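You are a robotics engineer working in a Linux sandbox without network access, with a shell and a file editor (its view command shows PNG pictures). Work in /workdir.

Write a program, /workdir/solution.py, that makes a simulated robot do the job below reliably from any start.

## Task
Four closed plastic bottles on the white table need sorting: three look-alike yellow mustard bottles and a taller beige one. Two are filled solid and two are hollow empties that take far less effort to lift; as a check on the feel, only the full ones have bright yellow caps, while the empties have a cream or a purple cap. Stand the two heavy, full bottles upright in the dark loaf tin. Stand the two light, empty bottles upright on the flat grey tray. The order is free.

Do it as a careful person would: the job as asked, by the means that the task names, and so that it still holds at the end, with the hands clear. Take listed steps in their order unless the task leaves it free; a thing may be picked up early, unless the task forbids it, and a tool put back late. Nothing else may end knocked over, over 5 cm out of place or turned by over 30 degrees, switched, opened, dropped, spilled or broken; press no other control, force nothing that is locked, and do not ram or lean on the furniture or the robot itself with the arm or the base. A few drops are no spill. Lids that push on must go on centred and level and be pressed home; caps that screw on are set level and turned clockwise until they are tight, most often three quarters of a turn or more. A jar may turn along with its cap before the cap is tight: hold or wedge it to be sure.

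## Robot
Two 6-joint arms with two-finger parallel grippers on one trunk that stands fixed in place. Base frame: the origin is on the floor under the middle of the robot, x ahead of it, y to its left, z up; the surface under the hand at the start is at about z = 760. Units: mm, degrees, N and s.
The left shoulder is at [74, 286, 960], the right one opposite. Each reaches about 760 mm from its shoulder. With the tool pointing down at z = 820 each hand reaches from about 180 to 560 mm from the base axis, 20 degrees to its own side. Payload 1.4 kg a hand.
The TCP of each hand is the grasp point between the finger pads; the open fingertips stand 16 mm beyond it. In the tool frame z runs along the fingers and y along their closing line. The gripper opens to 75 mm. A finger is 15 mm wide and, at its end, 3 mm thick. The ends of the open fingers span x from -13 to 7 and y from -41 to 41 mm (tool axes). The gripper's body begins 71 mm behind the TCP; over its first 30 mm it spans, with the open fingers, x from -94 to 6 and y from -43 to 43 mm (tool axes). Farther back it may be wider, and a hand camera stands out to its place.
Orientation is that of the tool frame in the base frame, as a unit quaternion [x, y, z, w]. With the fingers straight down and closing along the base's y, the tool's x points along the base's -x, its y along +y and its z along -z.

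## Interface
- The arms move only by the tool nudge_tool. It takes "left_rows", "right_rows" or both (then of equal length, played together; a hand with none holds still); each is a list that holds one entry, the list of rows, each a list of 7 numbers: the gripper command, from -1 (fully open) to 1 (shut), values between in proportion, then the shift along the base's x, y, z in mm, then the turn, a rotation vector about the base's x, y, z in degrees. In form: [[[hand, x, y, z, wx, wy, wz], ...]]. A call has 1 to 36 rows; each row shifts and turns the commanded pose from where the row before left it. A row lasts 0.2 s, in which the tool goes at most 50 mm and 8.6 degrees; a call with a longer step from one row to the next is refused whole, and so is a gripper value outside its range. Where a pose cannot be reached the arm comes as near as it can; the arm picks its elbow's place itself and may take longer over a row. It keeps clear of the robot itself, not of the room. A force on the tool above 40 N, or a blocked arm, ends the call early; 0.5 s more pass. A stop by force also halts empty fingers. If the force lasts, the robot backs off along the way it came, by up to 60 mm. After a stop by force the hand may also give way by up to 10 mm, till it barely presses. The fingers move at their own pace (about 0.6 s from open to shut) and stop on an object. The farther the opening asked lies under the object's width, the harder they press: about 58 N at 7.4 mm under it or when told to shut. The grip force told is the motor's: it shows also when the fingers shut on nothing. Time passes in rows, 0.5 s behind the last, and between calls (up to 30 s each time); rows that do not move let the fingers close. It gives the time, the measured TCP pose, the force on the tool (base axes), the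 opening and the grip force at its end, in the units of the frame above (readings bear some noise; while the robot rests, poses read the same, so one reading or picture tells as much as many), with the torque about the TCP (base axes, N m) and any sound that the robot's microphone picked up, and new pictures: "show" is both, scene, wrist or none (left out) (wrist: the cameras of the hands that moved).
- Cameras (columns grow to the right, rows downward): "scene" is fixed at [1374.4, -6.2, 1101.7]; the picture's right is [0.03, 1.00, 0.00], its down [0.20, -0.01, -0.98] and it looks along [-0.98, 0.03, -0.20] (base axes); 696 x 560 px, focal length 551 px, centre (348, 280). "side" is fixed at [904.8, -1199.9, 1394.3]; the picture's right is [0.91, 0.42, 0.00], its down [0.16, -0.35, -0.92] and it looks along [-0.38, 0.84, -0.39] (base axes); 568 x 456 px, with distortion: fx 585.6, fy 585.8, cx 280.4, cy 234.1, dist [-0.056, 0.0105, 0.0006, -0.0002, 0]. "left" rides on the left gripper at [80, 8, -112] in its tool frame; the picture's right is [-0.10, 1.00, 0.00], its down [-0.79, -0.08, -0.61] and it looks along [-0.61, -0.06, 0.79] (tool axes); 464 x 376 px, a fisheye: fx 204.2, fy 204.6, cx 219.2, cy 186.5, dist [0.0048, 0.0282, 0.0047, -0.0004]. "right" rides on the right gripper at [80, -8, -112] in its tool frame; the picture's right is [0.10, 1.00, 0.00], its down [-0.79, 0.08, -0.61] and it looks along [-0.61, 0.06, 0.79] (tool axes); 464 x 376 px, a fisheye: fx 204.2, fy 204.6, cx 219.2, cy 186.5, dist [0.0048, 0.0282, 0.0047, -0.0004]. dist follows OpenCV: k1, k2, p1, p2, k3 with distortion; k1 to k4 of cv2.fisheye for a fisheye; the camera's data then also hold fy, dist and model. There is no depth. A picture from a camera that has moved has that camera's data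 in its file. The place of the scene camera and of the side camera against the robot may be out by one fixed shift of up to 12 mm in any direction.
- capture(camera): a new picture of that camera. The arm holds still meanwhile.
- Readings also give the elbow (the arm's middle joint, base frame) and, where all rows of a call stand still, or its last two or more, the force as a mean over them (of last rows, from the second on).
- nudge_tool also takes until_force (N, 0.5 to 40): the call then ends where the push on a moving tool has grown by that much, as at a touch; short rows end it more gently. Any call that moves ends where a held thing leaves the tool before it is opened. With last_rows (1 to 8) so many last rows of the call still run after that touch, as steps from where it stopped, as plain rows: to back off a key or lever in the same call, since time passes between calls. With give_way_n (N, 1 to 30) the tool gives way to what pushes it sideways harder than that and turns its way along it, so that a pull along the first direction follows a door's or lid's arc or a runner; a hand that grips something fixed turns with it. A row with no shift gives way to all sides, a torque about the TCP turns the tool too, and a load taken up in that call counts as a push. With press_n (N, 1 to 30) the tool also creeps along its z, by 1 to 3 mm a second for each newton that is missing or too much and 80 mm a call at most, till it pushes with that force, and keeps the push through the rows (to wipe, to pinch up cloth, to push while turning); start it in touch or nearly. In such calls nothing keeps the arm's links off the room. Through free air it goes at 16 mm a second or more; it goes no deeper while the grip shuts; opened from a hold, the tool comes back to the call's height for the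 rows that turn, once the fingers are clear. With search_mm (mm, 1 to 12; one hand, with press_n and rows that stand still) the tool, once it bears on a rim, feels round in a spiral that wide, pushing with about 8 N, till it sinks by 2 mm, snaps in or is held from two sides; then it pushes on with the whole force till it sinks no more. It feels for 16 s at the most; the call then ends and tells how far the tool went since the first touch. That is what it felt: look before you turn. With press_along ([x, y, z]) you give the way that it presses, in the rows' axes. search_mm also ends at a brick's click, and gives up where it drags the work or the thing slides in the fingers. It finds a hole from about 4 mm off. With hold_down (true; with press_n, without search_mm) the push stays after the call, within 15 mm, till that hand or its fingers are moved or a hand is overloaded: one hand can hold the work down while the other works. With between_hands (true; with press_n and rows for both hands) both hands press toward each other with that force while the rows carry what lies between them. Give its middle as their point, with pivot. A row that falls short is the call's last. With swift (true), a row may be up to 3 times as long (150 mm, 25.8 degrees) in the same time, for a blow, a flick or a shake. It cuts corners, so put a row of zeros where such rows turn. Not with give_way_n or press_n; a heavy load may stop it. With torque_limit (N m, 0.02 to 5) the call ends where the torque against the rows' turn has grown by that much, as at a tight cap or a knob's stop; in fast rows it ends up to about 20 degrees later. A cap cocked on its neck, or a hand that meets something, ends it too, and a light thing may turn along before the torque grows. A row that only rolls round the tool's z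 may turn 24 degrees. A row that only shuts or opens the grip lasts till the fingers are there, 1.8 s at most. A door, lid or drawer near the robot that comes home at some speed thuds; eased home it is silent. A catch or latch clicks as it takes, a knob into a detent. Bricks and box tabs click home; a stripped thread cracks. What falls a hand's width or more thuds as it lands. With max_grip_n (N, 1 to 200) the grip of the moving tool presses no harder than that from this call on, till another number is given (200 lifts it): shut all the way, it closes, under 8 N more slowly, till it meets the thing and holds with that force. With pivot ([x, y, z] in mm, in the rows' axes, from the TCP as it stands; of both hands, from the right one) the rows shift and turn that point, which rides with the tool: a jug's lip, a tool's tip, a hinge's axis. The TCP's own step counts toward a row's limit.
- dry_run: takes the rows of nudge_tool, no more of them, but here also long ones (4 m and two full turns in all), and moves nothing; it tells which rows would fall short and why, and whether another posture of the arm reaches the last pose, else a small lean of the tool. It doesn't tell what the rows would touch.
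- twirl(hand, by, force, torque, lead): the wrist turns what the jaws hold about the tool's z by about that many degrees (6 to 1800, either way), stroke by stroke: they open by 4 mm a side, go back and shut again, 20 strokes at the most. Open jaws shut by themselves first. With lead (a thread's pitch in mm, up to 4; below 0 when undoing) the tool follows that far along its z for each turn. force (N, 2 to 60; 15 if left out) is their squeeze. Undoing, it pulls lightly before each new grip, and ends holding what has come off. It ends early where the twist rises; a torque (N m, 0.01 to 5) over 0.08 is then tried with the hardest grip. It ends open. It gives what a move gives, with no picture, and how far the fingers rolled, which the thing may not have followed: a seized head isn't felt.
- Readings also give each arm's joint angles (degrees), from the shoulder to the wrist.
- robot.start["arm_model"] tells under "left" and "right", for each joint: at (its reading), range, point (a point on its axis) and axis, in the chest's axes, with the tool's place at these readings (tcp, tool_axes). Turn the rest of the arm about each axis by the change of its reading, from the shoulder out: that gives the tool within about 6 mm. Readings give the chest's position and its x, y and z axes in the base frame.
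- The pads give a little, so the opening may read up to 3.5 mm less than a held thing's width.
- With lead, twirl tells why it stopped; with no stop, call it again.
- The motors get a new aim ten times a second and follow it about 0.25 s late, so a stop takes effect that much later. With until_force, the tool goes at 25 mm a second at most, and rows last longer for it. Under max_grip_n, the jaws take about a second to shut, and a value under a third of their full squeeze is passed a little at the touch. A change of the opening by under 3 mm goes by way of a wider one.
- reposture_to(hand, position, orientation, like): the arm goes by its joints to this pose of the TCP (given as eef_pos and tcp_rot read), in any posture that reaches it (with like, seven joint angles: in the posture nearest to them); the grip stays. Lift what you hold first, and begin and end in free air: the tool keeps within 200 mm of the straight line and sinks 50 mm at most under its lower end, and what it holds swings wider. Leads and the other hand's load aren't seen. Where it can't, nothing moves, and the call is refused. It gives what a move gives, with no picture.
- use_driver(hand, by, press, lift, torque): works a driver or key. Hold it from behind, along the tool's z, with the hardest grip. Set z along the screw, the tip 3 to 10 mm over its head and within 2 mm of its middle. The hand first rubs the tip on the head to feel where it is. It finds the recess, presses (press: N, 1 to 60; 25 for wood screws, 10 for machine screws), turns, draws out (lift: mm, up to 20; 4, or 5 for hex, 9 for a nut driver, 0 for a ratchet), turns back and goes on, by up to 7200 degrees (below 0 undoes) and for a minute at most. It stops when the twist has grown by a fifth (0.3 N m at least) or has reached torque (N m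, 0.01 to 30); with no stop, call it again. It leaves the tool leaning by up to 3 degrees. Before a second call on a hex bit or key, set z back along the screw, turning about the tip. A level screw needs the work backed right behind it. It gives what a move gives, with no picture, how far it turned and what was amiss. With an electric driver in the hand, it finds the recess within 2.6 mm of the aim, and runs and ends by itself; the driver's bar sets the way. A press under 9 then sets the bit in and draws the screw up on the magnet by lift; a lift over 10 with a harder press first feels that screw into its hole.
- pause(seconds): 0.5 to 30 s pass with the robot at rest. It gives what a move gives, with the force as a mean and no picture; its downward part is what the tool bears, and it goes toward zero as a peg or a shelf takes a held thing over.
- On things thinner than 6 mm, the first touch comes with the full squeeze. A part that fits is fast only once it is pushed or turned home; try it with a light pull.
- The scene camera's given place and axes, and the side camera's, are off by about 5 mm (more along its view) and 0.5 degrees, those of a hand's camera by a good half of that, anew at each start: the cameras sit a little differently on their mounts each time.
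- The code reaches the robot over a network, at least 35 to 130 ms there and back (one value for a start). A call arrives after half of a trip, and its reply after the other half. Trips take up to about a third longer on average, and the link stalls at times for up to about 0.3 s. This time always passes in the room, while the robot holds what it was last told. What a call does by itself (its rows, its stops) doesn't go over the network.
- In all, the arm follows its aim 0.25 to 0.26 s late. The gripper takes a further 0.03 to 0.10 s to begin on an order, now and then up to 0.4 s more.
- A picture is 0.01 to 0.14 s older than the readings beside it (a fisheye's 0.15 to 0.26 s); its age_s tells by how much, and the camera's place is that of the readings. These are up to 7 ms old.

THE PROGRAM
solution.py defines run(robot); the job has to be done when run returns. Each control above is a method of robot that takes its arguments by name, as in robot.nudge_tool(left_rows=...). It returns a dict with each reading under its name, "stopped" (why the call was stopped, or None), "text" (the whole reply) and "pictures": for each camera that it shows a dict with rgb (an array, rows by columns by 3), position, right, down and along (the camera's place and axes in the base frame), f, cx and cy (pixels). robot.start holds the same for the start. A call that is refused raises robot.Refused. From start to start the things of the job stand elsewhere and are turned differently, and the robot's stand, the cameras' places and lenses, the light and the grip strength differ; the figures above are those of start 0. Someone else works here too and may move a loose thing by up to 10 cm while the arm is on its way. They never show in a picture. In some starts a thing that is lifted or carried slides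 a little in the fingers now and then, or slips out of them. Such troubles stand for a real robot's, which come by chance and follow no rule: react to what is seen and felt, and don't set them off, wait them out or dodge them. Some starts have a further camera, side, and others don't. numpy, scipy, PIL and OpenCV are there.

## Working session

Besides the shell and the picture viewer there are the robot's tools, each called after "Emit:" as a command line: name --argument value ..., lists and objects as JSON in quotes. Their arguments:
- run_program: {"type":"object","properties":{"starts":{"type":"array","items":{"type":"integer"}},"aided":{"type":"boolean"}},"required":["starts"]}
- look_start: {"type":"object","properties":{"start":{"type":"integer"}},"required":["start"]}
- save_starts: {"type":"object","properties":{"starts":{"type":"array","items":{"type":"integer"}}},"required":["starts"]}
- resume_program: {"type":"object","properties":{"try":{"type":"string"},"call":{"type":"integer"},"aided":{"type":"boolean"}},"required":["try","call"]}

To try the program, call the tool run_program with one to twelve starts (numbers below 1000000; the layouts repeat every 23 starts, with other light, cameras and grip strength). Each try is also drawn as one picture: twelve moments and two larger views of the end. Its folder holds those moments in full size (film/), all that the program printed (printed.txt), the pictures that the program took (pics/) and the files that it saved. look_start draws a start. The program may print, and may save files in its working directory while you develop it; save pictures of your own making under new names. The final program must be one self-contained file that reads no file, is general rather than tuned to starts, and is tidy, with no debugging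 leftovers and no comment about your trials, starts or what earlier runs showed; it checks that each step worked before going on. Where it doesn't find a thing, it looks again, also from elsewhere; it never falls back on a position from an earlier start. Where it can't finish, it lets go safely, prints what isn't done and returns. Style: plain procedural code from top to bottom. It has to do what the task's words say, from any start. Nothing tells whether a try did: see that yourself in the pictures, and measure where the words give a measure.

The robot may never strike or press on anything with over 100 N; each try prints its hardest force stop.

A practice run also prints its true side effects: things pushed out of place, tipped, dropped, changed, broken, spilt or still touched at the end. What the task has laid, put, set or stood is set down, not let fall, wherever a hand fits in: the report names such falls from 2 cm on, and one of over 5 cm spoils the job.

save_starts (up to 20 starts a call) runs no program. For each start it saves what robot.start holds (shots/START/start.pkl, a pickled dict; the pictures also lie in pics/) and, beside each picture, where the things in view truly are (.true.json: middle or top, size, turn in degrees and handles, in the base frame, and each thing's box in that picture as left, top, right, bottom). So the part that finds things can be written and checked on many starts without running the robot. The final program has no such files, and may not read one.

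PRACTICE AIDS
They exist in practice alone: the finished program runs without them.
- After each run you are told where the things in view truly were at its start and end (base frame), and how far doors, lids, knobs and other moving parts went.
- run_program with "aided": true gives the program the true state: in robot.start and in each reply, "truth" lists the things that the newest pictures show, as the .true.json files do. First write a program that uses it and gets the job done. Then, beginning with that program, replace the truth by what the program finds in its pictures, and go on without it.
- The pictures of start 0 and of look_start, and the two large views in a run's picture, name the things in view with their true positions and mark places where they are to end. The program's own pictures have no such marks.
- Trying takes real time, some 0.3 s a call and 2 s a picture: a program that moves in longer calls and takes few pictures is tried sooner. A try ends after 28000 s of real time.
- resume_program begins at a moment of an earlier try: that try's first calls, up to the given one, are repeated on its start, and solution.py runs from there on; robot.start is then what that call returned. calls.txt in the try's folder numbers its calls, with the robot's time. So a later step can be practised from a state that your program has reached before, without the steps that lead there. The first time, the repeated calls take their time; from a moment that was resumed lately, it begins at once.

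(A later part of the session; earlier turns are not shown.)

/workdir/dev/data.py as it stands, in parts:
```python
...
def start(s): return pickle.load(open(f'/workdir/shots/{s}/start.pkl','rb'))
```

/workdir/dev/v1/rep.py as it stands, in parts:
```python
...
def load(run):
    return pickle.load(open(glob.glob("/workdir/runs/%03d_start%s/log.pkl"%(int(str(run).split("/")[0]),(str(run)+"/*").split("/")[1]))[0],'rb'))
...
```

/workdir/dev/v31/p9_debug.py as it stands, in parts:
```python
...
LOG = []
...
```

```bash
cd /workdir/dev && cat > t40.py <<'EOF'
import pickle,glob,sys,numpy as np
for d in sorted(glob.glob('/workdir/runs/0*_start*')):
    try: start,LOG,ST=pickle.load(open(d+'/log.pkl','rb'))[:3]
    except Exception as e: continue
    if 'truth' not in start: continue
    pos={t['name']:np.array(t.get('centre',t.get('top')),float) for t in start['truth']}
    out=[]
    for i,(n,k,r) in enumerate(LOG[:14]):
        for t in r.get('truth',[]):
            p=np.array(t.get('centre',t.get('top')),float)
            if t['name'] in pos and np.linalg.norm(p-pos[t['name']])>5: out.append((i,t['name'],(p-pos[t['name']]).round()))
            pos[t['name']]=p
    print(d.split('/')[-1],out)
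EOF
timeout 500 python3 t40.py | awk '{ if ($2!="[]") print; else n++ } END {print n, "runs with nothing moved in the first calls"}'
```

```text
006_start2 [(0, 'nozzle cap', array([-180.,  174.,    0.])), (0, 'nozzle cap', array([ 180., -174.,    0.])), (0, 'nozzle cap', array([ 25., 164.,   0.])), (1, 'nozzle cap', array([-205.,   10.,    0.])), (1, 'nozzle cap', array([205., -10.,   0.])), (1, 'nozzle cap', array([ -25., -164.,    0.])), (2, 'nozzle cap', array([-180.,  174.,    0.])), (2, 'nozzle cap', array([205., -10.,   0.])), (2, 'nozzle cap', array([ -25., -164.,    0.])), (3, 'loaf tin', array([  0.,   0., -31.])), (3, 'nozzle cap', array([-180.,  174.,    0.])), (3, 'nozzle cap', array([205., -10.,   0.])), (3, 'nozzle cap', array([ -25., -164.,    0.])), (3, 'loaf tin', array([ 0.,  0., 31.]))]
007_start2 [(0, 'nozzle cap', array([-180.,  174.,    0.])), (0, 'nozzle cap', array([ 180., -174.,    0.])), (0, 'nozzle cap', array([ 25., 164.,   0.])), (1, 'nozzle cap', array([-205.,   10.,    0.])), (1, 'nozzle cap', array([205., -10.,   0.])), (1, 'nozzle cap', array([ -25., -164.,    0.])), (2, 'nozzle cap', array([-180.,  174.,    0.])), (2, 'nozzle cap', array([205., -10.,   0.])), (2, 'nozzle cap', array([ -25., -164.,    0.])), (3, 'loaf tin', array([  0.,   0., -31.])), (3, 'nozzle cap', array([-180.,  174.,    0.])), (3, 'nozzle cap', array([205., -10.,   0.])), (3, 'nozzle cap', array([ -25., -164.,    0.])), (4, 'nozzle cap', array([-180.,  174.,    0.])), (4, 'nozzle cap', array([ 180., -174.,    0.])), (4, 'loaf tin', array([ 0.,  0., 31.])), (4, 'nozzle cap', array([ 25., 164.,   0.])), (5, 'loaf tin', array([  0.,   0., -31.])), (5, 'nozzle cap', array([-205.,   10.,    0.])), (5, 'nozzle cap', array([ 180., -174.,    0.])), (5, 'loaf tin', array([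 0.,  0., 31.])), (5, 'nozzle cap', array([ 25., 164.,   0.])), (6, 'loaf tin', array([  0.,   0., -31.])), (6, 'nozzle cap', array([-205.,   10.,    0.])), (6, 'nozzle cap', array([ 180., -174.,    0.])), (6, 'loaf tin', array([ 0.,  0., 31.])), (6, 'nozzle cap', array([ 25., 164.,   0.])), (7, 'loaf tin', array([  0.,   0., -31.])), (7, 'nozzle cap', array([-205.,   10.,    0.])), (7, 'nozzle cap', array([ 180., -174.,    0.])), (7, 'loaf tin', array([ 0.,  0., 31.])), (7, 'nozzle cap', array([ 25., 164.,   0.])), (8, 'loaf tin', array([  0.,   0., -31.])), (8, 'nozzle cap', array([-205.,   10.,    0.])), (8, 'loaf tin', array([ 0.,  0., 31.])), (8, 'nozzle cap', array([205., -10.,   0.])), (9, 'loaf tin', array([  0.,   0., -31.])), (9, 'nozzle cap', array([-205.,   10.,    0.])), (9, 'loaf tin', array([ 0.,  0., 31.])), (9, 'nozzle cap', array([205., -10.,   0.])), (10, 'loaf tin', array([  0.,   0., -31.])), (10, 'nozzle cap', array([-205.,   10.,    0.])), (10, 'loaf tin', array([ 0.,  0., 31.])), (10, 'nozzle cap', array([205., -10.,   0.])), (11, 'loaf tin', array([  0.,   0., -31.])), (11, 'nozzle cap', array([-205.,   10.,    0.])), (11, 'loaf tin', array([ 0.,  0., 31.])), (11, 'nozzle cap', array([205., -10.,   0.])), (12, 'loaf tin', array([  0.,   0., -31.])), (12, 'nozzle cap', array([-205.,   10.,    0.])), (12, 'nozzle cap', array([ 180., -174.,    0.])), (12, 'nozzle cap', array([ 25., 164.,   0.])), (12, 'loaf tin', array([ 0.,  0., 31.])), (13, 'loaf tin', array([  0.,   0., -31.])), (13, 'nozzle cap', array([-205.,   10.,    0.])), (13, 'nozzle cap', array([ 180., -174.,    0.])), (13, 'nozzle cap', array([ 25., 164.,   0.])), (13, 'loaf tin', array([ 0.,  0., 31.]))]
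008_start0 [(0, 'nozzle cap', array([-296.,  205.,    0.])), (0, 'nozzle cap', array([ 106., -173.,    0.])), (0, 'nozzle cap', array([190., -32.,   0.])), (1, 'nozzle cap', array([-296.,  205.,    0.])), (1, 'nozzle cap', array([ 106., -173.,    0.])), (1, 'nozzle cap', array([190., -32.,   0.])), (2, 'nozzle cap', array([-296.,  205.,    0.])), (2, 'nozzle cap', array([ 106., -173.,    0.])), (2, 'nozzle cap', array([190., -32.,   0.])), (3, 'loaf tin', array([  0.,   0., -31.])), (3, 'nozzle cap', array([-296.,  205.,    0.])), (3, 'nozzle cap', array([ 106., -173.,    0.])), (3, 'nozzle cap', array([190., -32.,   0.])), (3, 'loaf tin', array([ 0.,  0., 31.])), (4, 'loaf tin', array([  0.,   0., -31.])), (4, 'nozzle cap', array([-190.,   32.,    0.])), (4, 'nozzle cap', array([-106.,  173.,    0.])), (4, 'loaf tin', array([ 0.,  0., 31.])), (4, 'nozzle cap', array([ 296., -205.,    0.])), (5, 'loaf tin', array([  0.,   0., -31.])), (5, 'nozzle cap', array([-190.,   32.,    0.])), (5, 'nozzle cap', array([-106.,  173.,    0.])), (5, 'loaf tin', array([ 0.,  0., 31.])), (5, 'nozzle cap', array([ 296., -205.,    0.])), (6, 'loaf tin', array([  0.,   0., -31.])), (6, 'nozzle cap', array([-296.,  205.,    0.])), (6, 'nozzle cap', array([ 106., -173.,    0.])), (6, 'loaf tin', array([ 0.,  0., 31.])), (6, 'nozzle cap', array([190., -32.,   0.])), (7, 'loaf tin', array([  0.,   0., -31.])), (7, 'nozzle cap', array([-296.,  205.,    0.])), (7, 'nozzle cap', array([ 106., -173.,    0.])), (7, 'loaf tin', array([ 0.,  0., 31.])), (7, 'nozzle cap', array([190., -32.,   0.])), (8, 'loaf tin', array([  0.,   0., -31.])), (8, 'nozzle cap', array([-296.,  205.,    0.])), (8, 'loaf tin', array([ 0.,  0., 31.])), (9, 'loaf tin', array([  0.,   0., -31.])), (9, 'loaf tin', array([ 0.,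  0., 31.])), (10, 'loaf tin', array([  0.,   0., -31.])), (10, 'loaf tin', array([ 0.,  0., 31.])), (11, 'loaf tin', array([  0.,   0., -31.])), (11, 'loaf tin', array([ 0.,  0., 31.])), (12, 'loaf tin', array([  0.,   0., -31.])), (12, 'nozzle cap', array([ 296., -205.,    0.])), (12, 'nozzle cap', array([-190.,   32.,    0.])), (12, 'nozzle cap', array([-106.,  173.,    0.])), (12, 'loaf tin', array([ 0.,  0., 31.])), (13, 'loaf tin', array([  0.,   0., -31.])), (13, 'nozzle cap', array([ 296., -205.,    0.])), (13, 'nozzle cap', array([-190.,   32.,    0.])), (13, 'nozzle cap', array([-106.,  173.,    0.])), (13, 'loaf tin', array([ 0.,  0., 31.]))]
008_start1 [(0, 'nozzle cap', array([-255.,  105.,    0.])), (0, 'nozzle cap', array([ 239., -222.,    0.])), (0, 'nozzle cap', array([ 16., 117.,   0.])), (1, 'nozzle cap', array([-255.,  105.,    0.])), (1, 'nozzle cap', array([ 239., -222.,    0.])), (1, 'nozzle cap', array([ 16., 117.,   0.])), (2, 'nozzle cap', array([-255.,  105.,    0.])), (2, 'nozzle cap', array([ 255., -105.,    0.])), (2, 'nozzle cap', array([ -16., -117.,    0.])), (3, 'nozzle cap', array([-239.,  222.,    0.])), (3, 'nozzle cap', array([ 255., -105.,    0.])), (3, 'nozzle cap', array([ -16., -117.,    0.])), (4, 'nozzle cap', array([-239.,  222.,    0.])), (4, 'nozzle cap', array([ 239., -222.,    0.])), (5, 'nozzle cap', array([-239.,  222.,    0.])), (5, 'nozzle cap', array([ 239., -222.,    0.])), (6, 'nozzle cap', array([-239.,  222.,    0.])), (6, 'nozzle cap', array([ 239., -222.,    0.])), (7, 'nozzle cap', array([-239.,  222.,    0.])), (7, 'nozzle cap', array([ 239., -222.,    0.])), (8, 'nozzle cap', array([-239.,  222.,    0.])), (12, 'nozzle cap', array([ 239., -222.,    0.])), (12, 'nozzle cap', array([ 16., 117.,   0.])), (12, 'nozzle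 cap', array([-255.,  105.,    0.])), (13, 'nozzle cap', array([ 239., -222.,    0.])), (13, 'nozzle cap', array([ 16., 117.,   0.])), (13, 'nozzle cap', array([-255.,  105.,    0.]))]
008_start2 [(0, 'nozzle cap', array([-180.,  174.,    0.])), (0, 'nozzle cap', array([ 180., -174.,    0.])), (0, 'nozzle cap', array([ 25., 164.,   0.])), (1, 'nozzle cap', array([-205.,   10.,    0.])), (1, 'nozzle cap', array([205., -10.,   0.])), (1, 'nozzle cap', array([ -25., -164.,    0.])), (2, 'nozzle cap', array([-180.,  174.,    0.])), (2, 'nozzle cap', array([205., -10.,   0.])), (2, 'nozzle cap', array([ -25., -164.,    0.])), (3, 'loaf tin', array([  0.,   0., -31.])), (3, 'nozzle cap', array([-180.,  174.,    0.])), (3, 'nozzle cap', array([205., -10.,   0.])), (3, 'nozzle cap', array([ -25., -164.,    0.])), (4, 'nozzle cap', array([-180.,  174.,    0.])), (4, 'nozzle cap', array([ 180., -174.,    0.])), (4, 'loaf tin', array([ 0.,  0., 31.])), (4, 'nozzle cap', array([ 25., 164.,   0.])), (5, 'loaf tin', array([  0.,   0., -31.])), (5, 'nozzle cap', array([-205.,   10.,    0.])), (5, 'nozzle cap', array([ 180., -174.,    0.])), (5, 'loaf tin', array([ 0.,  0., 31.])), (5, 'nozzle cap', array([ 25., 164.,   0.])), (6, 'loaf tin', array([  0.,   0., -31.])), (6, 'nozzle cap', array([-205.,   10.,    0.])), (6, 'nozzle cap', array([ 180., -174.,    0.])), (6, 'loaf tin', array([ 0.,  0., 31.])), (6, 'nozzle cap', array([ 25., 164.,   0.])), (7, 'loaf tin', array([  0.,   0., -31.])), (7, 'nozzle cap', array([-205.,   10.,    0.])), (7, 'nozzle cap', array([ 180., -174.,    0.])), (7, 'loaf tin', array([ 0.,  0., 31.])), (7, 'nozzle cap', array([ 25., 164.,   0.])), (8, 'loaf tin', array([  0.,   0., -31.])), (8, 'nozzle cap', array([-205.,   10.,    0.])), (8, 'loaf tin', array([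 0.,  0., 31.])), (8, 'nozzle cap', array([205., -10.,   0.])), (9, 'loaf tin', array([  0.,   0., -31.])), (9, 'nozzle cap', array([-205.,   10.,    0.])), (9, 'loaf tin', array([ 0.,  0., 31.])), (9, 'nozzle cap', array([205., -10.,   0.])), (10, 'loaf tin', array([  0.,   0., -31.])), (10, 'nozzle cap', array([-205.,   10.,    0.])), (10, 'loaf tin', array([ 0.,  0., 31.])), (10, 'nozzle cap', array([205., -10.,   0.])), (11, 'loaf tin', array([  0.,   0., -31.])), (11, 'nozzle cap', array([-205.,   10.,    0.])), (11, 'loaf tin', array([ 0.,  0., 31.])), (11, 'nozzle cap', array([205., -10.,   0.])), (12, 'loaf tin', array([  0.,   0., -31.])), (12, 'nozzle cap', array([-205.,   10.,    0.])), (12, 'nozzle cap', array([ 180., -174.,    0.])), (12, 'nozzle cap', array([ 25., 164.,   0.])), (12, 'loaf tin', array([ 0.,  0., 31.])), (13, 'loaf tin', array([  0.,   0., -31.])), (13, 'nozzle cap', array([-205.,   10.,    0.])), (13, 'nozzle cap', array([ 180., -174.,    0.])), (13, 'nozzle cap', array([ 25., 164.,   0.])), (13, 'loaf tin', array([ 0.,  0., 31.]))]
008_start3 [(0, 'loaf tin', array([  0.,   0., -31.])), (0, 'nozzle cap', array([-277.,   47.,    0.])), (0, 'nozzle cap', array([118.,  53.,   0.])), (0, 'loaf tin', array([ 0.,  0., 31.])), (0, 'nozzle cap', array([ 159., -100.,    0.])), (1, 'loaf tin', array([  0.,   0., -31.])), (1, 'nozzle cap', array([-277.,   47.,    0.])), (1, 'nozzle cap', array([118.,  53.,   0.])), (1, 'loaf tin', array([ 0.,  0., 31.])), (1, 'nozzle cap', array([ 159., -100.,    0.])), (2, 'loaf tin', array([  0.,   0., -31.])), (2, 'nozzle cap', array([-277.,   47.,    0.])), (2, 'nozzle cap', array([118.,  53.,   0.])), (2, 'nozzle cap', array([ 159., -100.,    0.])), (2, 'loaf tin', array([ 0.,  0., 31.])), (3, 'loaf tin', array([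  0.,   0., -31.])), (3, 'nozzle cap', array([-277.,   47.,    0.])), (3, 'nozzle cap', array([118.,  53.,   0.])), (3, 'nozzle cap', array([ 159., -100.,    0.])), (3, 'loaf tin', array([ 0.,  0., 31.])), (4, 'loaf tin', array([  0.,   0., -31.])), (4, 'nozzle cap', array([-277.,   47.,    0.])), (4, 'nozzle cap', array([118.,  53.,   0.])), (4, 'loaf tin', array([ 0.,  0., 31.])), (5, 'loaf tin', array([  0.,   0., -31.])), (5, 'nozzle cap', array([-118.,  -53.,    0.])), (5, 'nozzle cap', array([118.,  53.,   0.])), (5, 'loaf tin', array([ 0.,  0., 31.])), (6, 'loaf tin', array([  0.,   0., -31.])), (6, 'nozzle cap', array([-118.,  -53.,    0.])), (6, 'nozzle cap', array([118.,  53.,   0.])), (6, 'loaf tin', array([ 0.,  0., 31.])), (7, 'loaf tin', array([  0.,   0., -31.])), (7, 'nozzle cap', array([-118.,  -53.,    0.])), (7, 'nozzle cap', array([118.,  53.,   0.])), (7, 'loaf tin', array([ 0.,  0., 31.])), (8, 'loaf tin', array([  0.,   0., -31.])), (8, 'nozzle cap', array([-118.,  -53.,    0.])), (8, 'nozzle cap', array([118.,  53.,   0.])), (8, 'loaf tin', array([ 0.,  0., 31.])), (9, 'loaf tin', array([  0.,   0., -31.])), (9, 'nozzle cap', array([-118.,  -53.,    0.])), (9, 'nozzle cap', array([118.,  53.,   0.])), (9, 'loaf tin', array([ 0.,  0., 31.])), (10, 'loaf tin', array([  0.,   0., -31.])), (10, 'nozzle cap', array([-118.,  -53.,    0.])), (10, 'nozzle cap', array([118.,  53.,   0.])), (10, 'loaf tin', array([ 0.,  0., 31.])), (11, 'loaf tin', array([  0.,   0., -31.])), (11, 'nozzle cap', array([-118.,  -53.,    0.])), (11, 'nozzle cap', array([118.,  53.,   0.])), (11, 'loaf tin', array([ 0.,  0., 31.])), (12, 'loaf tin', array([  0.,   0., -31.])), (12, 'nozzle cap', array([-118.,  -53.,    0.])), (12, 'nozzle cap', array([118.,  53.,   0.])), (12,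 'nozzle cap', array([ 159., -100.,    0.])), (12, 'loaf tin', array([ 0.,  0., 31.])), (13, 'loaf tin', array([  0.,   0., -31.])), (13, 'nozzle cap', array([-277.,   47.,    0.])), (13, 'nozzle cap', array([118.,  53.,   0.])), (13, 'nozzle cap', array([ 159., -100.,    0.])), (13, 'loaf tin', array([ 0.,  0., 31.]))]
008_start4 [(0, 'loaf tin', array([  0.,   0., -31.])), (0, 'nozzle cap', array([-271.,  -30.,    0.])), (0, 'nozzle cap', array([134.,  29.,   0.])), (0, 'loaf tin', array([ 0.,  0., 31.])), (0, 'nozzle cap', array([137.,   1.,   0.])), (1, 'loaf tin', array([  0.,   0., -31.])), (1, 'nozzle cap', array([-271.,  -30.,    0.])), (1, 'nozzle cap', array([134.,  29.,   0.])), (1, 'loaf tin', array([ 0.,  0., 31.])), (1, 'nozzle cap', array([137.,   1.,   0.])), (2, 'loaf tin', array([  0.,   0., -31.])), (2, 'nozzle cap', array([-271.,  -30.,    0.])), (2, 'nozzle cap', array([134.,  29.,   0.])), (2, 'loaf tin', array([ 0.,  0., 31.])), (2, 'nozzle cap', array([137.,   1.,   0.])), (3, 'loaf tin', array([  0.,   0., -31.])), (3, 'nozzle cap', array([-271.,  -30.,    0.])), (3, 'nozzle cap', array([134.,  29.,   0.])), (3, 'loaf tin', array([ 0.,  0., 31.])), (3, 'nozzle cap', array([137.,   1.,   0.])), (4, 'loaf tin', array([  0.,   0., -31.])), (4, 'nozzle cap', array([-271.,  -30.,    0.])), (4, 'nozzle cap', array([134.,  29.,   0.])), (4, 'loaf tin', array([ 0.,  0., 31.])), (5, 'loaf tin', array([  0.,   0., -31.])), (5, 'nozzle cap', array([-134.,  -29.,    0.])), (5, 'nozzle cap', array([134.,  29.,   0.])), (5, 'loaf tin', array([ 0.,  0., 31.])), (6, 'loaf tin', array([  0.,   0., -31.])), (6, 'nozzle cap', array([-134.,  -29.,    0.])), (6, 'nozzle cap', array([134.,  29.,   0.])), (6, 'loaf tin', array([ 0.,  0., 31.])), (6, 'nozzle cap', array([137.,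   1.,   0.])), (7, 'loaf tin', array([  0.,   0., -31.])), (7, 'nozzle cap', array([-271.,  -30.,    0.])), (7, 'nozzle cap', array([134.,  29.,   0.])), (7, 'loaf tin', array([ 0.,  0., 31.])), (7, 'nozzle cap', array([137.,   1.,   0.])), (8, 'loaf tin', array([  0.,   0., -31.])), (8, 'loaf tin', array([ 0.,  0., 31.])), (8, 'nozzle cap', array([-271.,  -30.,    0.])), (9, 'loaf tin', array([  0.,   0., -31.])), (9, 'loaf tin', array([ 0.,  0., 31.])), (10, 'loaf tin', array([  0.,   0., -31.])), (10, 'loaf tin', array([ 0.,  0., 31.])), (11, 'loaf tin', array([  0.,   0., -31.])), (11, 'loaf tin', array([ 0.,  0., 31.])), (12, 'loaf tin', array([  0.,   0., -31.])), (12, 'nozzle cap', array([134.,  29.,   0.])), (12, 'nozzle cap', array([137.,   1.,   0.])), (12, 'nozzle cap', array([-271.,  -30.,    0.])), (12, 'loaf tin', array([ 0.,  0., 31.])), (13, 'loaf tin', array([  0.,   0., -31.])), (13, 'nozzle cap', array([134.,  29.,   0.])), (13, 'nozzle cap', array([137.,   1.,   0.])), (13, 'nozzle cap', array([-271.,  -30.,    0.])), (13, 'loaf tin', array([ 0.,  0., 31.]))]
< truncated lines 8-61 >
...)), (2, 'nozzle cap', array([  69., -108.,    0.])), (2, 'nozzle cap', array([  77., -137.,    0.])), (3, 'nozzle cap', array([-146.,  245.,    0.])), (3, 'nozzle cap', array([  69., -108.,    0.])), (3, 'nozzle cap', array([  77., -137.,    0.])), (4, 'nozzle cap', array([-146.,  245.,    0.])), (4, 'nozzle cap', array([  69., -108.,    0.])), (4, 'nozzle cap', array([  77., -137.,    0.])), (5, 'nozzle cap', array([-146.,  245.,    0.])), (5, 'nozzle cap', array([  69., -108.,    0.])), (5, 'nozzle cap', array([  77., -137.,    0.])), (6, 'nozzle cap', array([-146.,  245.,    0.])), (6, 'nozzle cap', array([  69., -108.,    0.])), (6, 'nozzle cap', array([  77., -137.,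    0.])), (7, 'nozzle cap', array([-146.,  245.,    0.])), (7, 'nozzle cap', array([  69., -108.,    0.])), (7, 'nozzle cap', array([  77., -137.,    0.])), (8, 'nozzle cap', array([-146.,  245.,    0.])), (8, 'nozzle cap', array([  69., -108.,    0.])), (9, 'nozzle cap', array([-69., 108.,   0.])), (9, 'nozzle cap', array([  69., -108.,    0.])), (10, 'nozzle cap', array([-69., 108.,   0.])), (10, 'nozzle cap', array([  69., -108.,    0.])), (11, 'nozzle cap', array([-69., 108.,   0.])), (11, 'nozzle cap', array([  69., -108.,    0.])), (12, 'nozzle cap', array([  77., -137.,    0.])), (12, 'nozzle cap', array([-146.,  245.,    0.])), (13, 'nozzle cap', array([  69., -108.,    0.])), (13, 'nozzle cap', array([  77., -137.,    0.])), (13, 'nozzle cap', array([-146.,  245.,    0.]))]
015_start4 [(0, 'loaf tin', array([  0.,   0., -31.])), (0, 'nozzle cap', array([-271.,  -30.,    0.])), (0, 'nozzle cap', array([134.,  29.,   0.])), (0, 'loaf tin', array([ 0.,  0., 31.])), (0, 'nozzle cap', array([137.,   1.,   0.])), (1, 'loaf tin', array([  0.,   0., -31.])), (1, 'nozzle cap', array([-271.,  -30.,    0.])), (1, 'nozzle cap', array([134.,  29.,   0.])), (1, 'loaf tin', array([ 0.,  0., 31.])), (1, 'nozzle cap', array([137.,   1.,   0.])), (2, 'loaf tin', array([  0.,   0., -31.])), (2, 'nozzle cap', array([-271.,  -30.,    0.])), (2, 'nozzle cap', array([134.,  29.,   0.])), (2, 'loaf tin', array([ 0.,  0., 31.])), (2, 'nozzle cap', array([137.,   1.,   0.])), (3, 'loaf tin', array([  0.,   0., -31.])), (3, 'nozzle cap', array([-271.,  -30.,    0.])), (3, 'nozzle cap', array([134.,  29.,   0.])), (3, 'loaf tin', array([ 0.,  0., 31.])), (3, 'nozzle cap', array([137.,   1.,   0.])), (4, 'loaf tin', array([  0.,   0., -31.])), (4, 'nozzle cap', array([-271.,  -30.,    0.])),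 (4, 'nozzle cap', array([134.,  29.,   0.])), (4, 'loaf tin', array([ 0.,  0., 31.])), (5, 'loaf tin', array([  0.,   0., -31.])), (5, 'nozzle cap', array([-134.,  -29.,    0.])), (5, 'nozzle cap', array([134.,  29.,   0.])), (5, 'loaf tin', array([ 0.,  0., 31.])), (6, 'loaf tin', array([  0.,   0., -31.])), (6, 'nozzle cap', array([-134.,  -29.,    0.])), (6, 'nozzle cap', array([134.,  29.,   0.])), (6, 'loaf tin', array([ 0.,  0., 31.])), (6, 'nozzle cap', array([137.,   1.,   0.])), (7, 'loaf tin', array([  0.,   0., -31.])), (7, 'nozzle cap', array([-271.,  -30.,    0.])), (7, 'nozzle cap', array([134.,  29.,   0.])), (7, 'loaf tin', array([ 0.,  0., 31.])), (7, 'nozzle cap', array([137.,   1.,   0.])), (8, 'loaf tin', array([  0.,   0., -31.])), (8, 'loaf tin', array([ 0.,  0., 31.])), (8, 'nozzle cap', array([-271.,  -30.,    0.])), (9, 'loaf tin', array([  0.,   0., -31.])), (9, 'loaf tin', array([ 0.,  0., 31.])), (10, 'loaf tin', array([  0.,   0., -31.])), (10, 'loaf tin', array([ 0.,  0., 31.])), (11, 'loaf tin', array([  0.,   0., -31.])), (11, 'loaf tin', array([ 0.,  0., 31.])), (12, 'loaf tin', array([  0.,   0., -31.])), (12, 'nozzle cap', array([134.,  29.,   0.])), (12, 'nozzle cap', array([137.,   1.,   0.])), (12, 'nozzle cap', array([-271.,  -30.,    0.])), (12, 'loaf tin', array([ 0.,  0., 31.])), (13, 'loaf tin', array([  0.,   0., -31.])), (13, 'nozzle cap', array([134.,  29.,   0.])), (13, 'nozzle cap', array([137.,   1.,   0.])), (13, 'nozzle cap', array([-271.,  -30.,    0.])), (13, 'loaf tin', array([ 0.,  0., 31.]))]
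015_start5 [(0, 'loaf tin', array([  0.,   0., -31.])), (0, 'nozzle cap', array([-305.,   57.,    0.])), (0, 'nozzle cap', array([117.,  17.,   0.])), (0, 'nozzle cap', array([188., -74.,   0.])), (0, 'loaf tin', array([ 0.,  0., 31.])), (1, 'loaf tin', array([  0.,   0., -31.])), (1, 'nozzle cap', array([-305.,   57.,    0.])), (1, 'nozzle cap', array([117.,  17.,   0.])), (1, 'nozzle cap', array([188., -74.,   0.])), (1, 'loaf tin', array([ 0.,  0., 31.])), (2, 'loaf tin', array([  0.,   0., -31.])), (2, 'nozzle cap', array([-305.,   57.,    0.])), (2, 'nozzle cap', array([117.,  17.,   0.])), (2, 'nozzle cap', array([188., -74.,   0.])), (3, 'nozzle cap', array([-305.,   57.,    0.])), (3, 'nozzle cap', array([117.,  17.,   0.])), (3, 'nozzle cap', array([188., -74.,   0.])), (4, 'nozzle cap', array([-305.,   57.,    0.])), (4, 'nozzle cap', array([117.,  17.,   0.])), (4, 'nozzle cap', array([188., -74.,   0.])), (4, 'loaf tin', array([ 0.,  0., 31.])), (5, 'loaf tin', array([  0.,   0., -31.])), (5, 'nozzle cap', array([-305.,   57.,    0.])), (5, 'nozzle cap', array([117.,  17.,   0.])), (5, 'nozzle cap', array([188., -74.,   0.])), (5, 'loaf tin', array([ 0.,  0., 31.])), (6, 'loaf tin', array([  0.,   0., -31.])), (6, 'nozzle cap', array([-305.,   57.,    0.])), (6, 'nozzle cap', array([117.,  17.,   0.])), (6, 'nozzle cap', array([188., -74.,   0.])), (6, 'loaf tin', array([ 0.,  0., 31.])), (7, 'loaf tin', array([  0.,   0., -31.])), (7, 'nozzle cap', array([-305.,   57.,    0.])), (7, 'nozzle cap', array([117.,  17.,   0.])), (7, 'nozzle cap', array([188., -74.,   0.])), (7, 'loaf tin', array([ 0.,  0., 31.])), (8, 'loaf tin', array([  0.,   0., -31.])), (8, 'nozzle cap', array([-305.,   57.,    0.])), (8, 'nozzle cap', array([117.,  17.,   0.])), (8, 'nozzle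 cap', array([188., -74.,   0.])), (8, 'loaf tin', array([ 0.,  0., 31.])), (9, 'loaf tin', array([  0.,   0., -31.])), (9, 'nozzle cap', array([-305.,   57.,    0.])), (9, 'nozzle cap', array([117.,  17.,   0.])), (9, 'nozzle cap', array([188., -74.,   0.])), (9, 'loaf tin', array([ 0.,  0., 31.])), (10, 'loaf tin', array([  0.,   0., -31.])), (10, 'nozzle cap', array([-305.,   57.,    0.])), (10, 'nozzle cap', array([117.,  17.,   0.])), (10, 'nozzle cap', array([188., -74.,   0.])), (10, 'loaf tin', array([ 0.,  0., 31.])), (11, 'loaf tin', array([  0.,   0., -31.])), (11, 'nozzle cap', array([-305.,   57.,    0.])), (11, 'nozzle cap', array([117.,  17.,   0.])), (11, 'nozzle cap', array([188., -74.,   0.])), (11, 'loaf tin', array([ 0.,  0., 31.])), (12, 'loaf tin', array([  0.,   0., -31.])), (12, 'nozzle cap', array([-305.,   57.,    0.])), (12, 'nozzle cap', array([117.,  17.,   0.])), (12, 'nozzle cap', array([188., -74.,   0.])), (12, 'loaf tin', array([ 0.,  0., 31.])), (13, 'loaf tin', array([  0.,   0., -31.])), (13, 'nozzle cap', array([-305.,   57.,    0.])), (13, 'nozzle cap', array([117.,  17.,   0.])), (13, 'nozzle cap', array([188., -74.,   0.])), (13, 'loaf tin', array([ 0.,  0., 31.]))]
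015_start6 [(0, 'nozzle cap', array([-195.,    1.,    0.])), (0, 'nozzle cap', array([195.,  -1.,   0.])), (1, 'nozzle cap', array([-195.,    1.,    0.])), (1, 'nozzle cap', array([195.,  -1.,   0.])), (2, 'nozzle cap', array([-195.,    1.,    0.])), (2, 'nozzle cap', array([195.,  -1.,   0.])), (2, 'nozzle cap', array([104., -36.,   0.])), (3, 'nozzle cap', array([-299.,   37.,    0.])), (3, 'nozzle cap', array([195.,  -1.,   0.])), (3, 'nozzle cap', array([104., -36.,   0.])), (4, 'nozzle cap', array([-299.,   37.,    0.])), (4, 'nozzle cap', array([195.,  -1.,   0.])), (4, 'loaf tin', array([ 0.,  0., 31.])), (5, 'loaf tin', array([  0.,   0., -31.])), (5, 'nozzle cap', array([-195.,    1.,    0.])), (5, 'nozzle cap', array([195.,  -1.,   0.])), (5, 'loaf tin', array([ 0.,  0., 31.])), (6, 'loaf tin', array([  0.,   0., -31.])), (6, 'nozzle cap', array([-195.,    1.,    0.])), (6, 'nozzle cap', array([195.,  -1.,   0.])), (6, 'loaf tin', array([ 0.,  0., 31.])), (7, 'loaf tin', array([  0.,   0., -31.])), (7, 'nozzle cap', array([-195.,    1.,    0.])), (7, 'nozzle cap', array([195.,  -1.,   0.])), (7, 'loaf tin', array([ 0.,  0., 31.])), (8, 'loaf tin', array([  0.,   0., -31.])), (8, 'nozzle cap', array([-195.,    1.,    0.])), (8, 'nozzle cap', array([195.,  -1.,   0.])), (8, 'loaf tin', array([ 0.,  0., 31.])), (9, 'loaf tin', array([  0.,   0., -31.])), (9, 'nozzle cap', array([-195.,    1.,    0.])), (9, 'nozzle cap', array([195.,  -1.,   0.])), (9, 'loaf tin', array([ 0.,  0., 31.])), (10, 'loaf tin', array([  0.,   0., -31.])), (10, 'nozzle cap', array([-195.,    1.,    0.])), (10, 'nozzle cap', array([195.,  -1.,   0.])), (10, 'loaf tin', array([ 0.,  0., 31.])), (11, 'loaf tin', array([  0.,   0., -31.])), (11, 'nozzle cap', array([-195.,    1.,    0.])), (11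, 'nozzle cap', array([195.,  -1.,   0.])), (11, 'loaf tin', array([ 0.,  0., 31.])), (12, 'loaf tin', array([  0.,   0., -31.])), (12, 'nozzle cap', array([-195.,    1.,    0.])), (12, 'nozzle cap', array([195.,  -1.,   0.])), (12, 'nozzle cap', array([104., -36.,   0.])), (12, 'loaf tin', array([ 0.,  0., 31.])), (13, 'loaf tin', array([  0.,   0., -31.])), (13, 'nozzle cap', array([-299.,   37.,    0.])), (13, 'nozzle cap', array([195.,  -1.,   0.])), (13, 'nozzle cap', array([104., -36.,   0.])), (13, 'loaf tin', array([ 0.,  0., 31.]))]
015_start7 [(0, 'loaf tin', array([  0.,   0., -31.])), (0, 'nozzle cap', array([-168.,  -97.,    0.])), (0, 'nozzle cap', array([168.,  97.,   0.])), (1, 'nozzle cap', array([-168.,  -97.,    0.])), (1, 'nozzle cap', array([168.,  97.,   0.])), (2, 'nozzle cap', array([-168.,  -97.,    0.])), (2, 'nozzle cap', array([168.,  97.,   0.])), (2, 'nozzle cap', array([  84., -125.,    0.])), (3, 'nozzle cap', array([-252.,   28.,    0.])), (3, 'nozzle cap', array([168.,  97.,   0.])), (3, 'nozzle cap', array([  84., -125.,    0.])), (4, 'nozzle cap', array([-252.,   28.,    0.])), (4, 'nozzle cap', array([168.,  97.,   0.])), (4, 'loaf tin', array([ 0.,  0., 31.])), (5, 'loaf tin', array([  0.,   0., -31.])), (5, 'nozzle cap', array([-168.,  -97.,    0.])), (5, 'nozzle cap', array([168.,  97.,   0.])), (5, 'loaf tin', array([ 0.,  0., 31.])), (6, 'loaf tin', array([  0.,   0., -31.])), (6, 'nozzle cap', array([-168.,  -97.,    0.])), (6, 'nozzle cap', array([168.,  97.,   0.])), (6, 'loaf tin', array([ 0.,  0., 31.])), (7, 'loaf tin', array([  0.,   0., -31.])), (7, 'nozzle cap', array([-168.,  -97.,    0.])), (7, 'nozzle cap', array([168.,  97.,   0.])), (7, 'loaf tin', array([ 0.,  0., 31.])), (8, 'loaf tin', array([  0.,   0., -31.])),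 (8, 'nozzle cap', array([-168.,  -97.,    0.])), (8, 'nozzle cap', array([168.,  97.,   0.])), (8, 'loaf tin', array([ 0.,  0., 31.])), (9, 'loaf tin', array([  0.,   0., -31.])), (9, 'nozzle cap', array([-168.,  -97.,    0.])), (9, 'nozzle cap', array([168.,  97.,   0.])), (9, 'loaf tin', array([ 0.,  0., 31.])), (10, 'loaf tin', array([  0.,   0., -31.])), (10, 'nozzle cap', array([-168.,  -97.,    0.])), (10, 'nozzle cap', array([168.,  97.,   0.])), (10, 'loaf tin', array([ 0.,  0., 31.])), (11, 'loaf tin', array([  0.,   0., -31.])), (11, 'nozzle cap', array([-168.,  -97.,    0.])), (11, 'nozzle cap', array([168.,  97.,   0.])), (11, 'loaf tin', array([ 0.,  0., 31.])), (12, 'loaf tin', array([  0.,   0., -31.])), (12, 'nozzle cap', array([-168.,  -97.,    0.])), (12, 'nozzle cap', array([252., -28.,   0.])), (12, 'nozzle cap', array([-84., 125.,   0.])), (12, 'loaf tin', array([ 0.,  0., 31.])), (13, 'loaf tin', array([  0.,   0., -31.])), (13, 'nozzle cap', array([-168.,  -97.,    0.])), (13, 'nozzle cap', array([252., -28.,   0.])), (13, 'nozzle cap', array([-84., 125.,   0.])), (13, 'loaf tin', array([ 0.,  0., 31.]))]
015_start9 [(0, 'loaf tin', array([  0.,   0., -31.])), (0, 'nozzle cap', array([-134., -135.,    0.])), (0, 'loaf tin', array([ 0.,  0., 31.])), (0, 'nozzle cap', array([179., -94.,   0.])), (0, 'nozzle cap', array([-45., 229.,   0.])), (1, 'loaf tin', array([  0.,   0., -31.])), (1, 'nozzle cap', array([-134., -135.,    0.])), (1, 'loaf tin', array([ 0.,  0., 31.])), (1, 'nozzle cap', array([179., -94.,   0.])), (1, 'nozzle cap', array([-45., 229.,   0.])), (2, 'loaf tin', array([  0.,   0., -31.])), (2, 'nozzle cap', array([-134., -135.,    0.])), (2, 'nozzle cap', array([134., 135.,   0.])), (2, 'nozzle cap', array([  45., -229.,    0.])), (2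, 'loaf tin', array([ 0.,  0., 31.])), (3, 'loaf tin', array([  0.,   0., -31.])), (3, 'nozzle cap', array([-179.,   94.,    0.])), (3, 'nozzle cap', array([134., 135.,   0.])), (3, 'nozzle cap', array([  45., -229.,    0.])), (3, 'loaf tin', array([ 0.,  0., 31.])), (4, 'loaf tin', array([  0.,   0., -31.])), (4, 'nozzle cap', array([-179.,   94.,    0.])), (4, 'loaf tin', array([ 0.,  0., 31.])), (4, 'nozzle cap', array([134., 135.,   0.])), (5, 'loaf tin', array([  0.,   0., -31.])), (5, 'nozzle cap', array([-134., -135.,    0.])), (5, 'loaf tin', array([ 0.,  0., 31.])), (5, 'nozzle cap', array([134., 135.,   0.])), (6, 'loaf tin', array([  0.,   0., -31.])), (6, 'nozzle cap', array([-134., -135.,    0.])), (6, 'loaf tin', array([ 0.,  0., 31.])), (6, 'nozzle cap', array([134., 135.,   0.])), (7, 'loaf tin', array([  0.,   0., -31.])), (7, 'nozzle cap', array([-134., -135.,    0.])), (7, 'loaf tin', array([ 0.,  0., 31.])), (7, 'nozzle cap', array([134., 135.,   0.])), (8, 'loaf tin', array([  0.,   0., -31.])), (8, 'nozzle cap', array([-134., -135.,    0.])), (8, 'loaf tin', array([ 0.,  0., 31.])), (8, 'nozzle cap', array([134., 135.,   0.])), (9, 'loaf tin', array([  0.,   0., -31.])), (9, 'nozzle cap', array([-134., -135.,    0.])), (9, 'loaf tin', array([ 0.,  0., 31.])), (9, 'nozzle cap', array([134., 135.,   0.])), (10, 'loaf tin', array([  0.,   0., -31.])), (10, 'nozzle cap', array([-134., -135.,    0.])), (10, 'loaf tin', array([ 0.,  0., 31.])), (10, 'nozzle cap', array([134., 135.,   0.])), (11, 'loaf tin', array([  0.,   0., -31.])), (11, 'nozzle cap', array([-134., -135.,    0.])), (11, 'loaf tin', array([ 0.,  0., 31.])), (11, 'nozzle cap', array([134., 135.,   0.])), (12, 'loaf tin', array([  0.,   0., -31.])), (12, 'nozzle cap', array([-134., -135.,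    0.])), (12, 'nozzle cap', array([179., -94.,   0.])), (12, 'loaf tin', array([ 0.,  0., 31.])), (12, 'nozzle cap', array([-45., 229.,   0.])), (13, 'loaf tin', array([  0.,   0., -31.])), (13, 'nozzle cap', array([-134., -135.,    0.])), (13, 'nozzle cap', array([179., -94.,   0.])), (13, 'loaf tin', array([ 0.,  0., 31.])), (13, 'nozzle cap', array([-45., 229.,   0.]))]
 runs with nothing moved in the first calls
```

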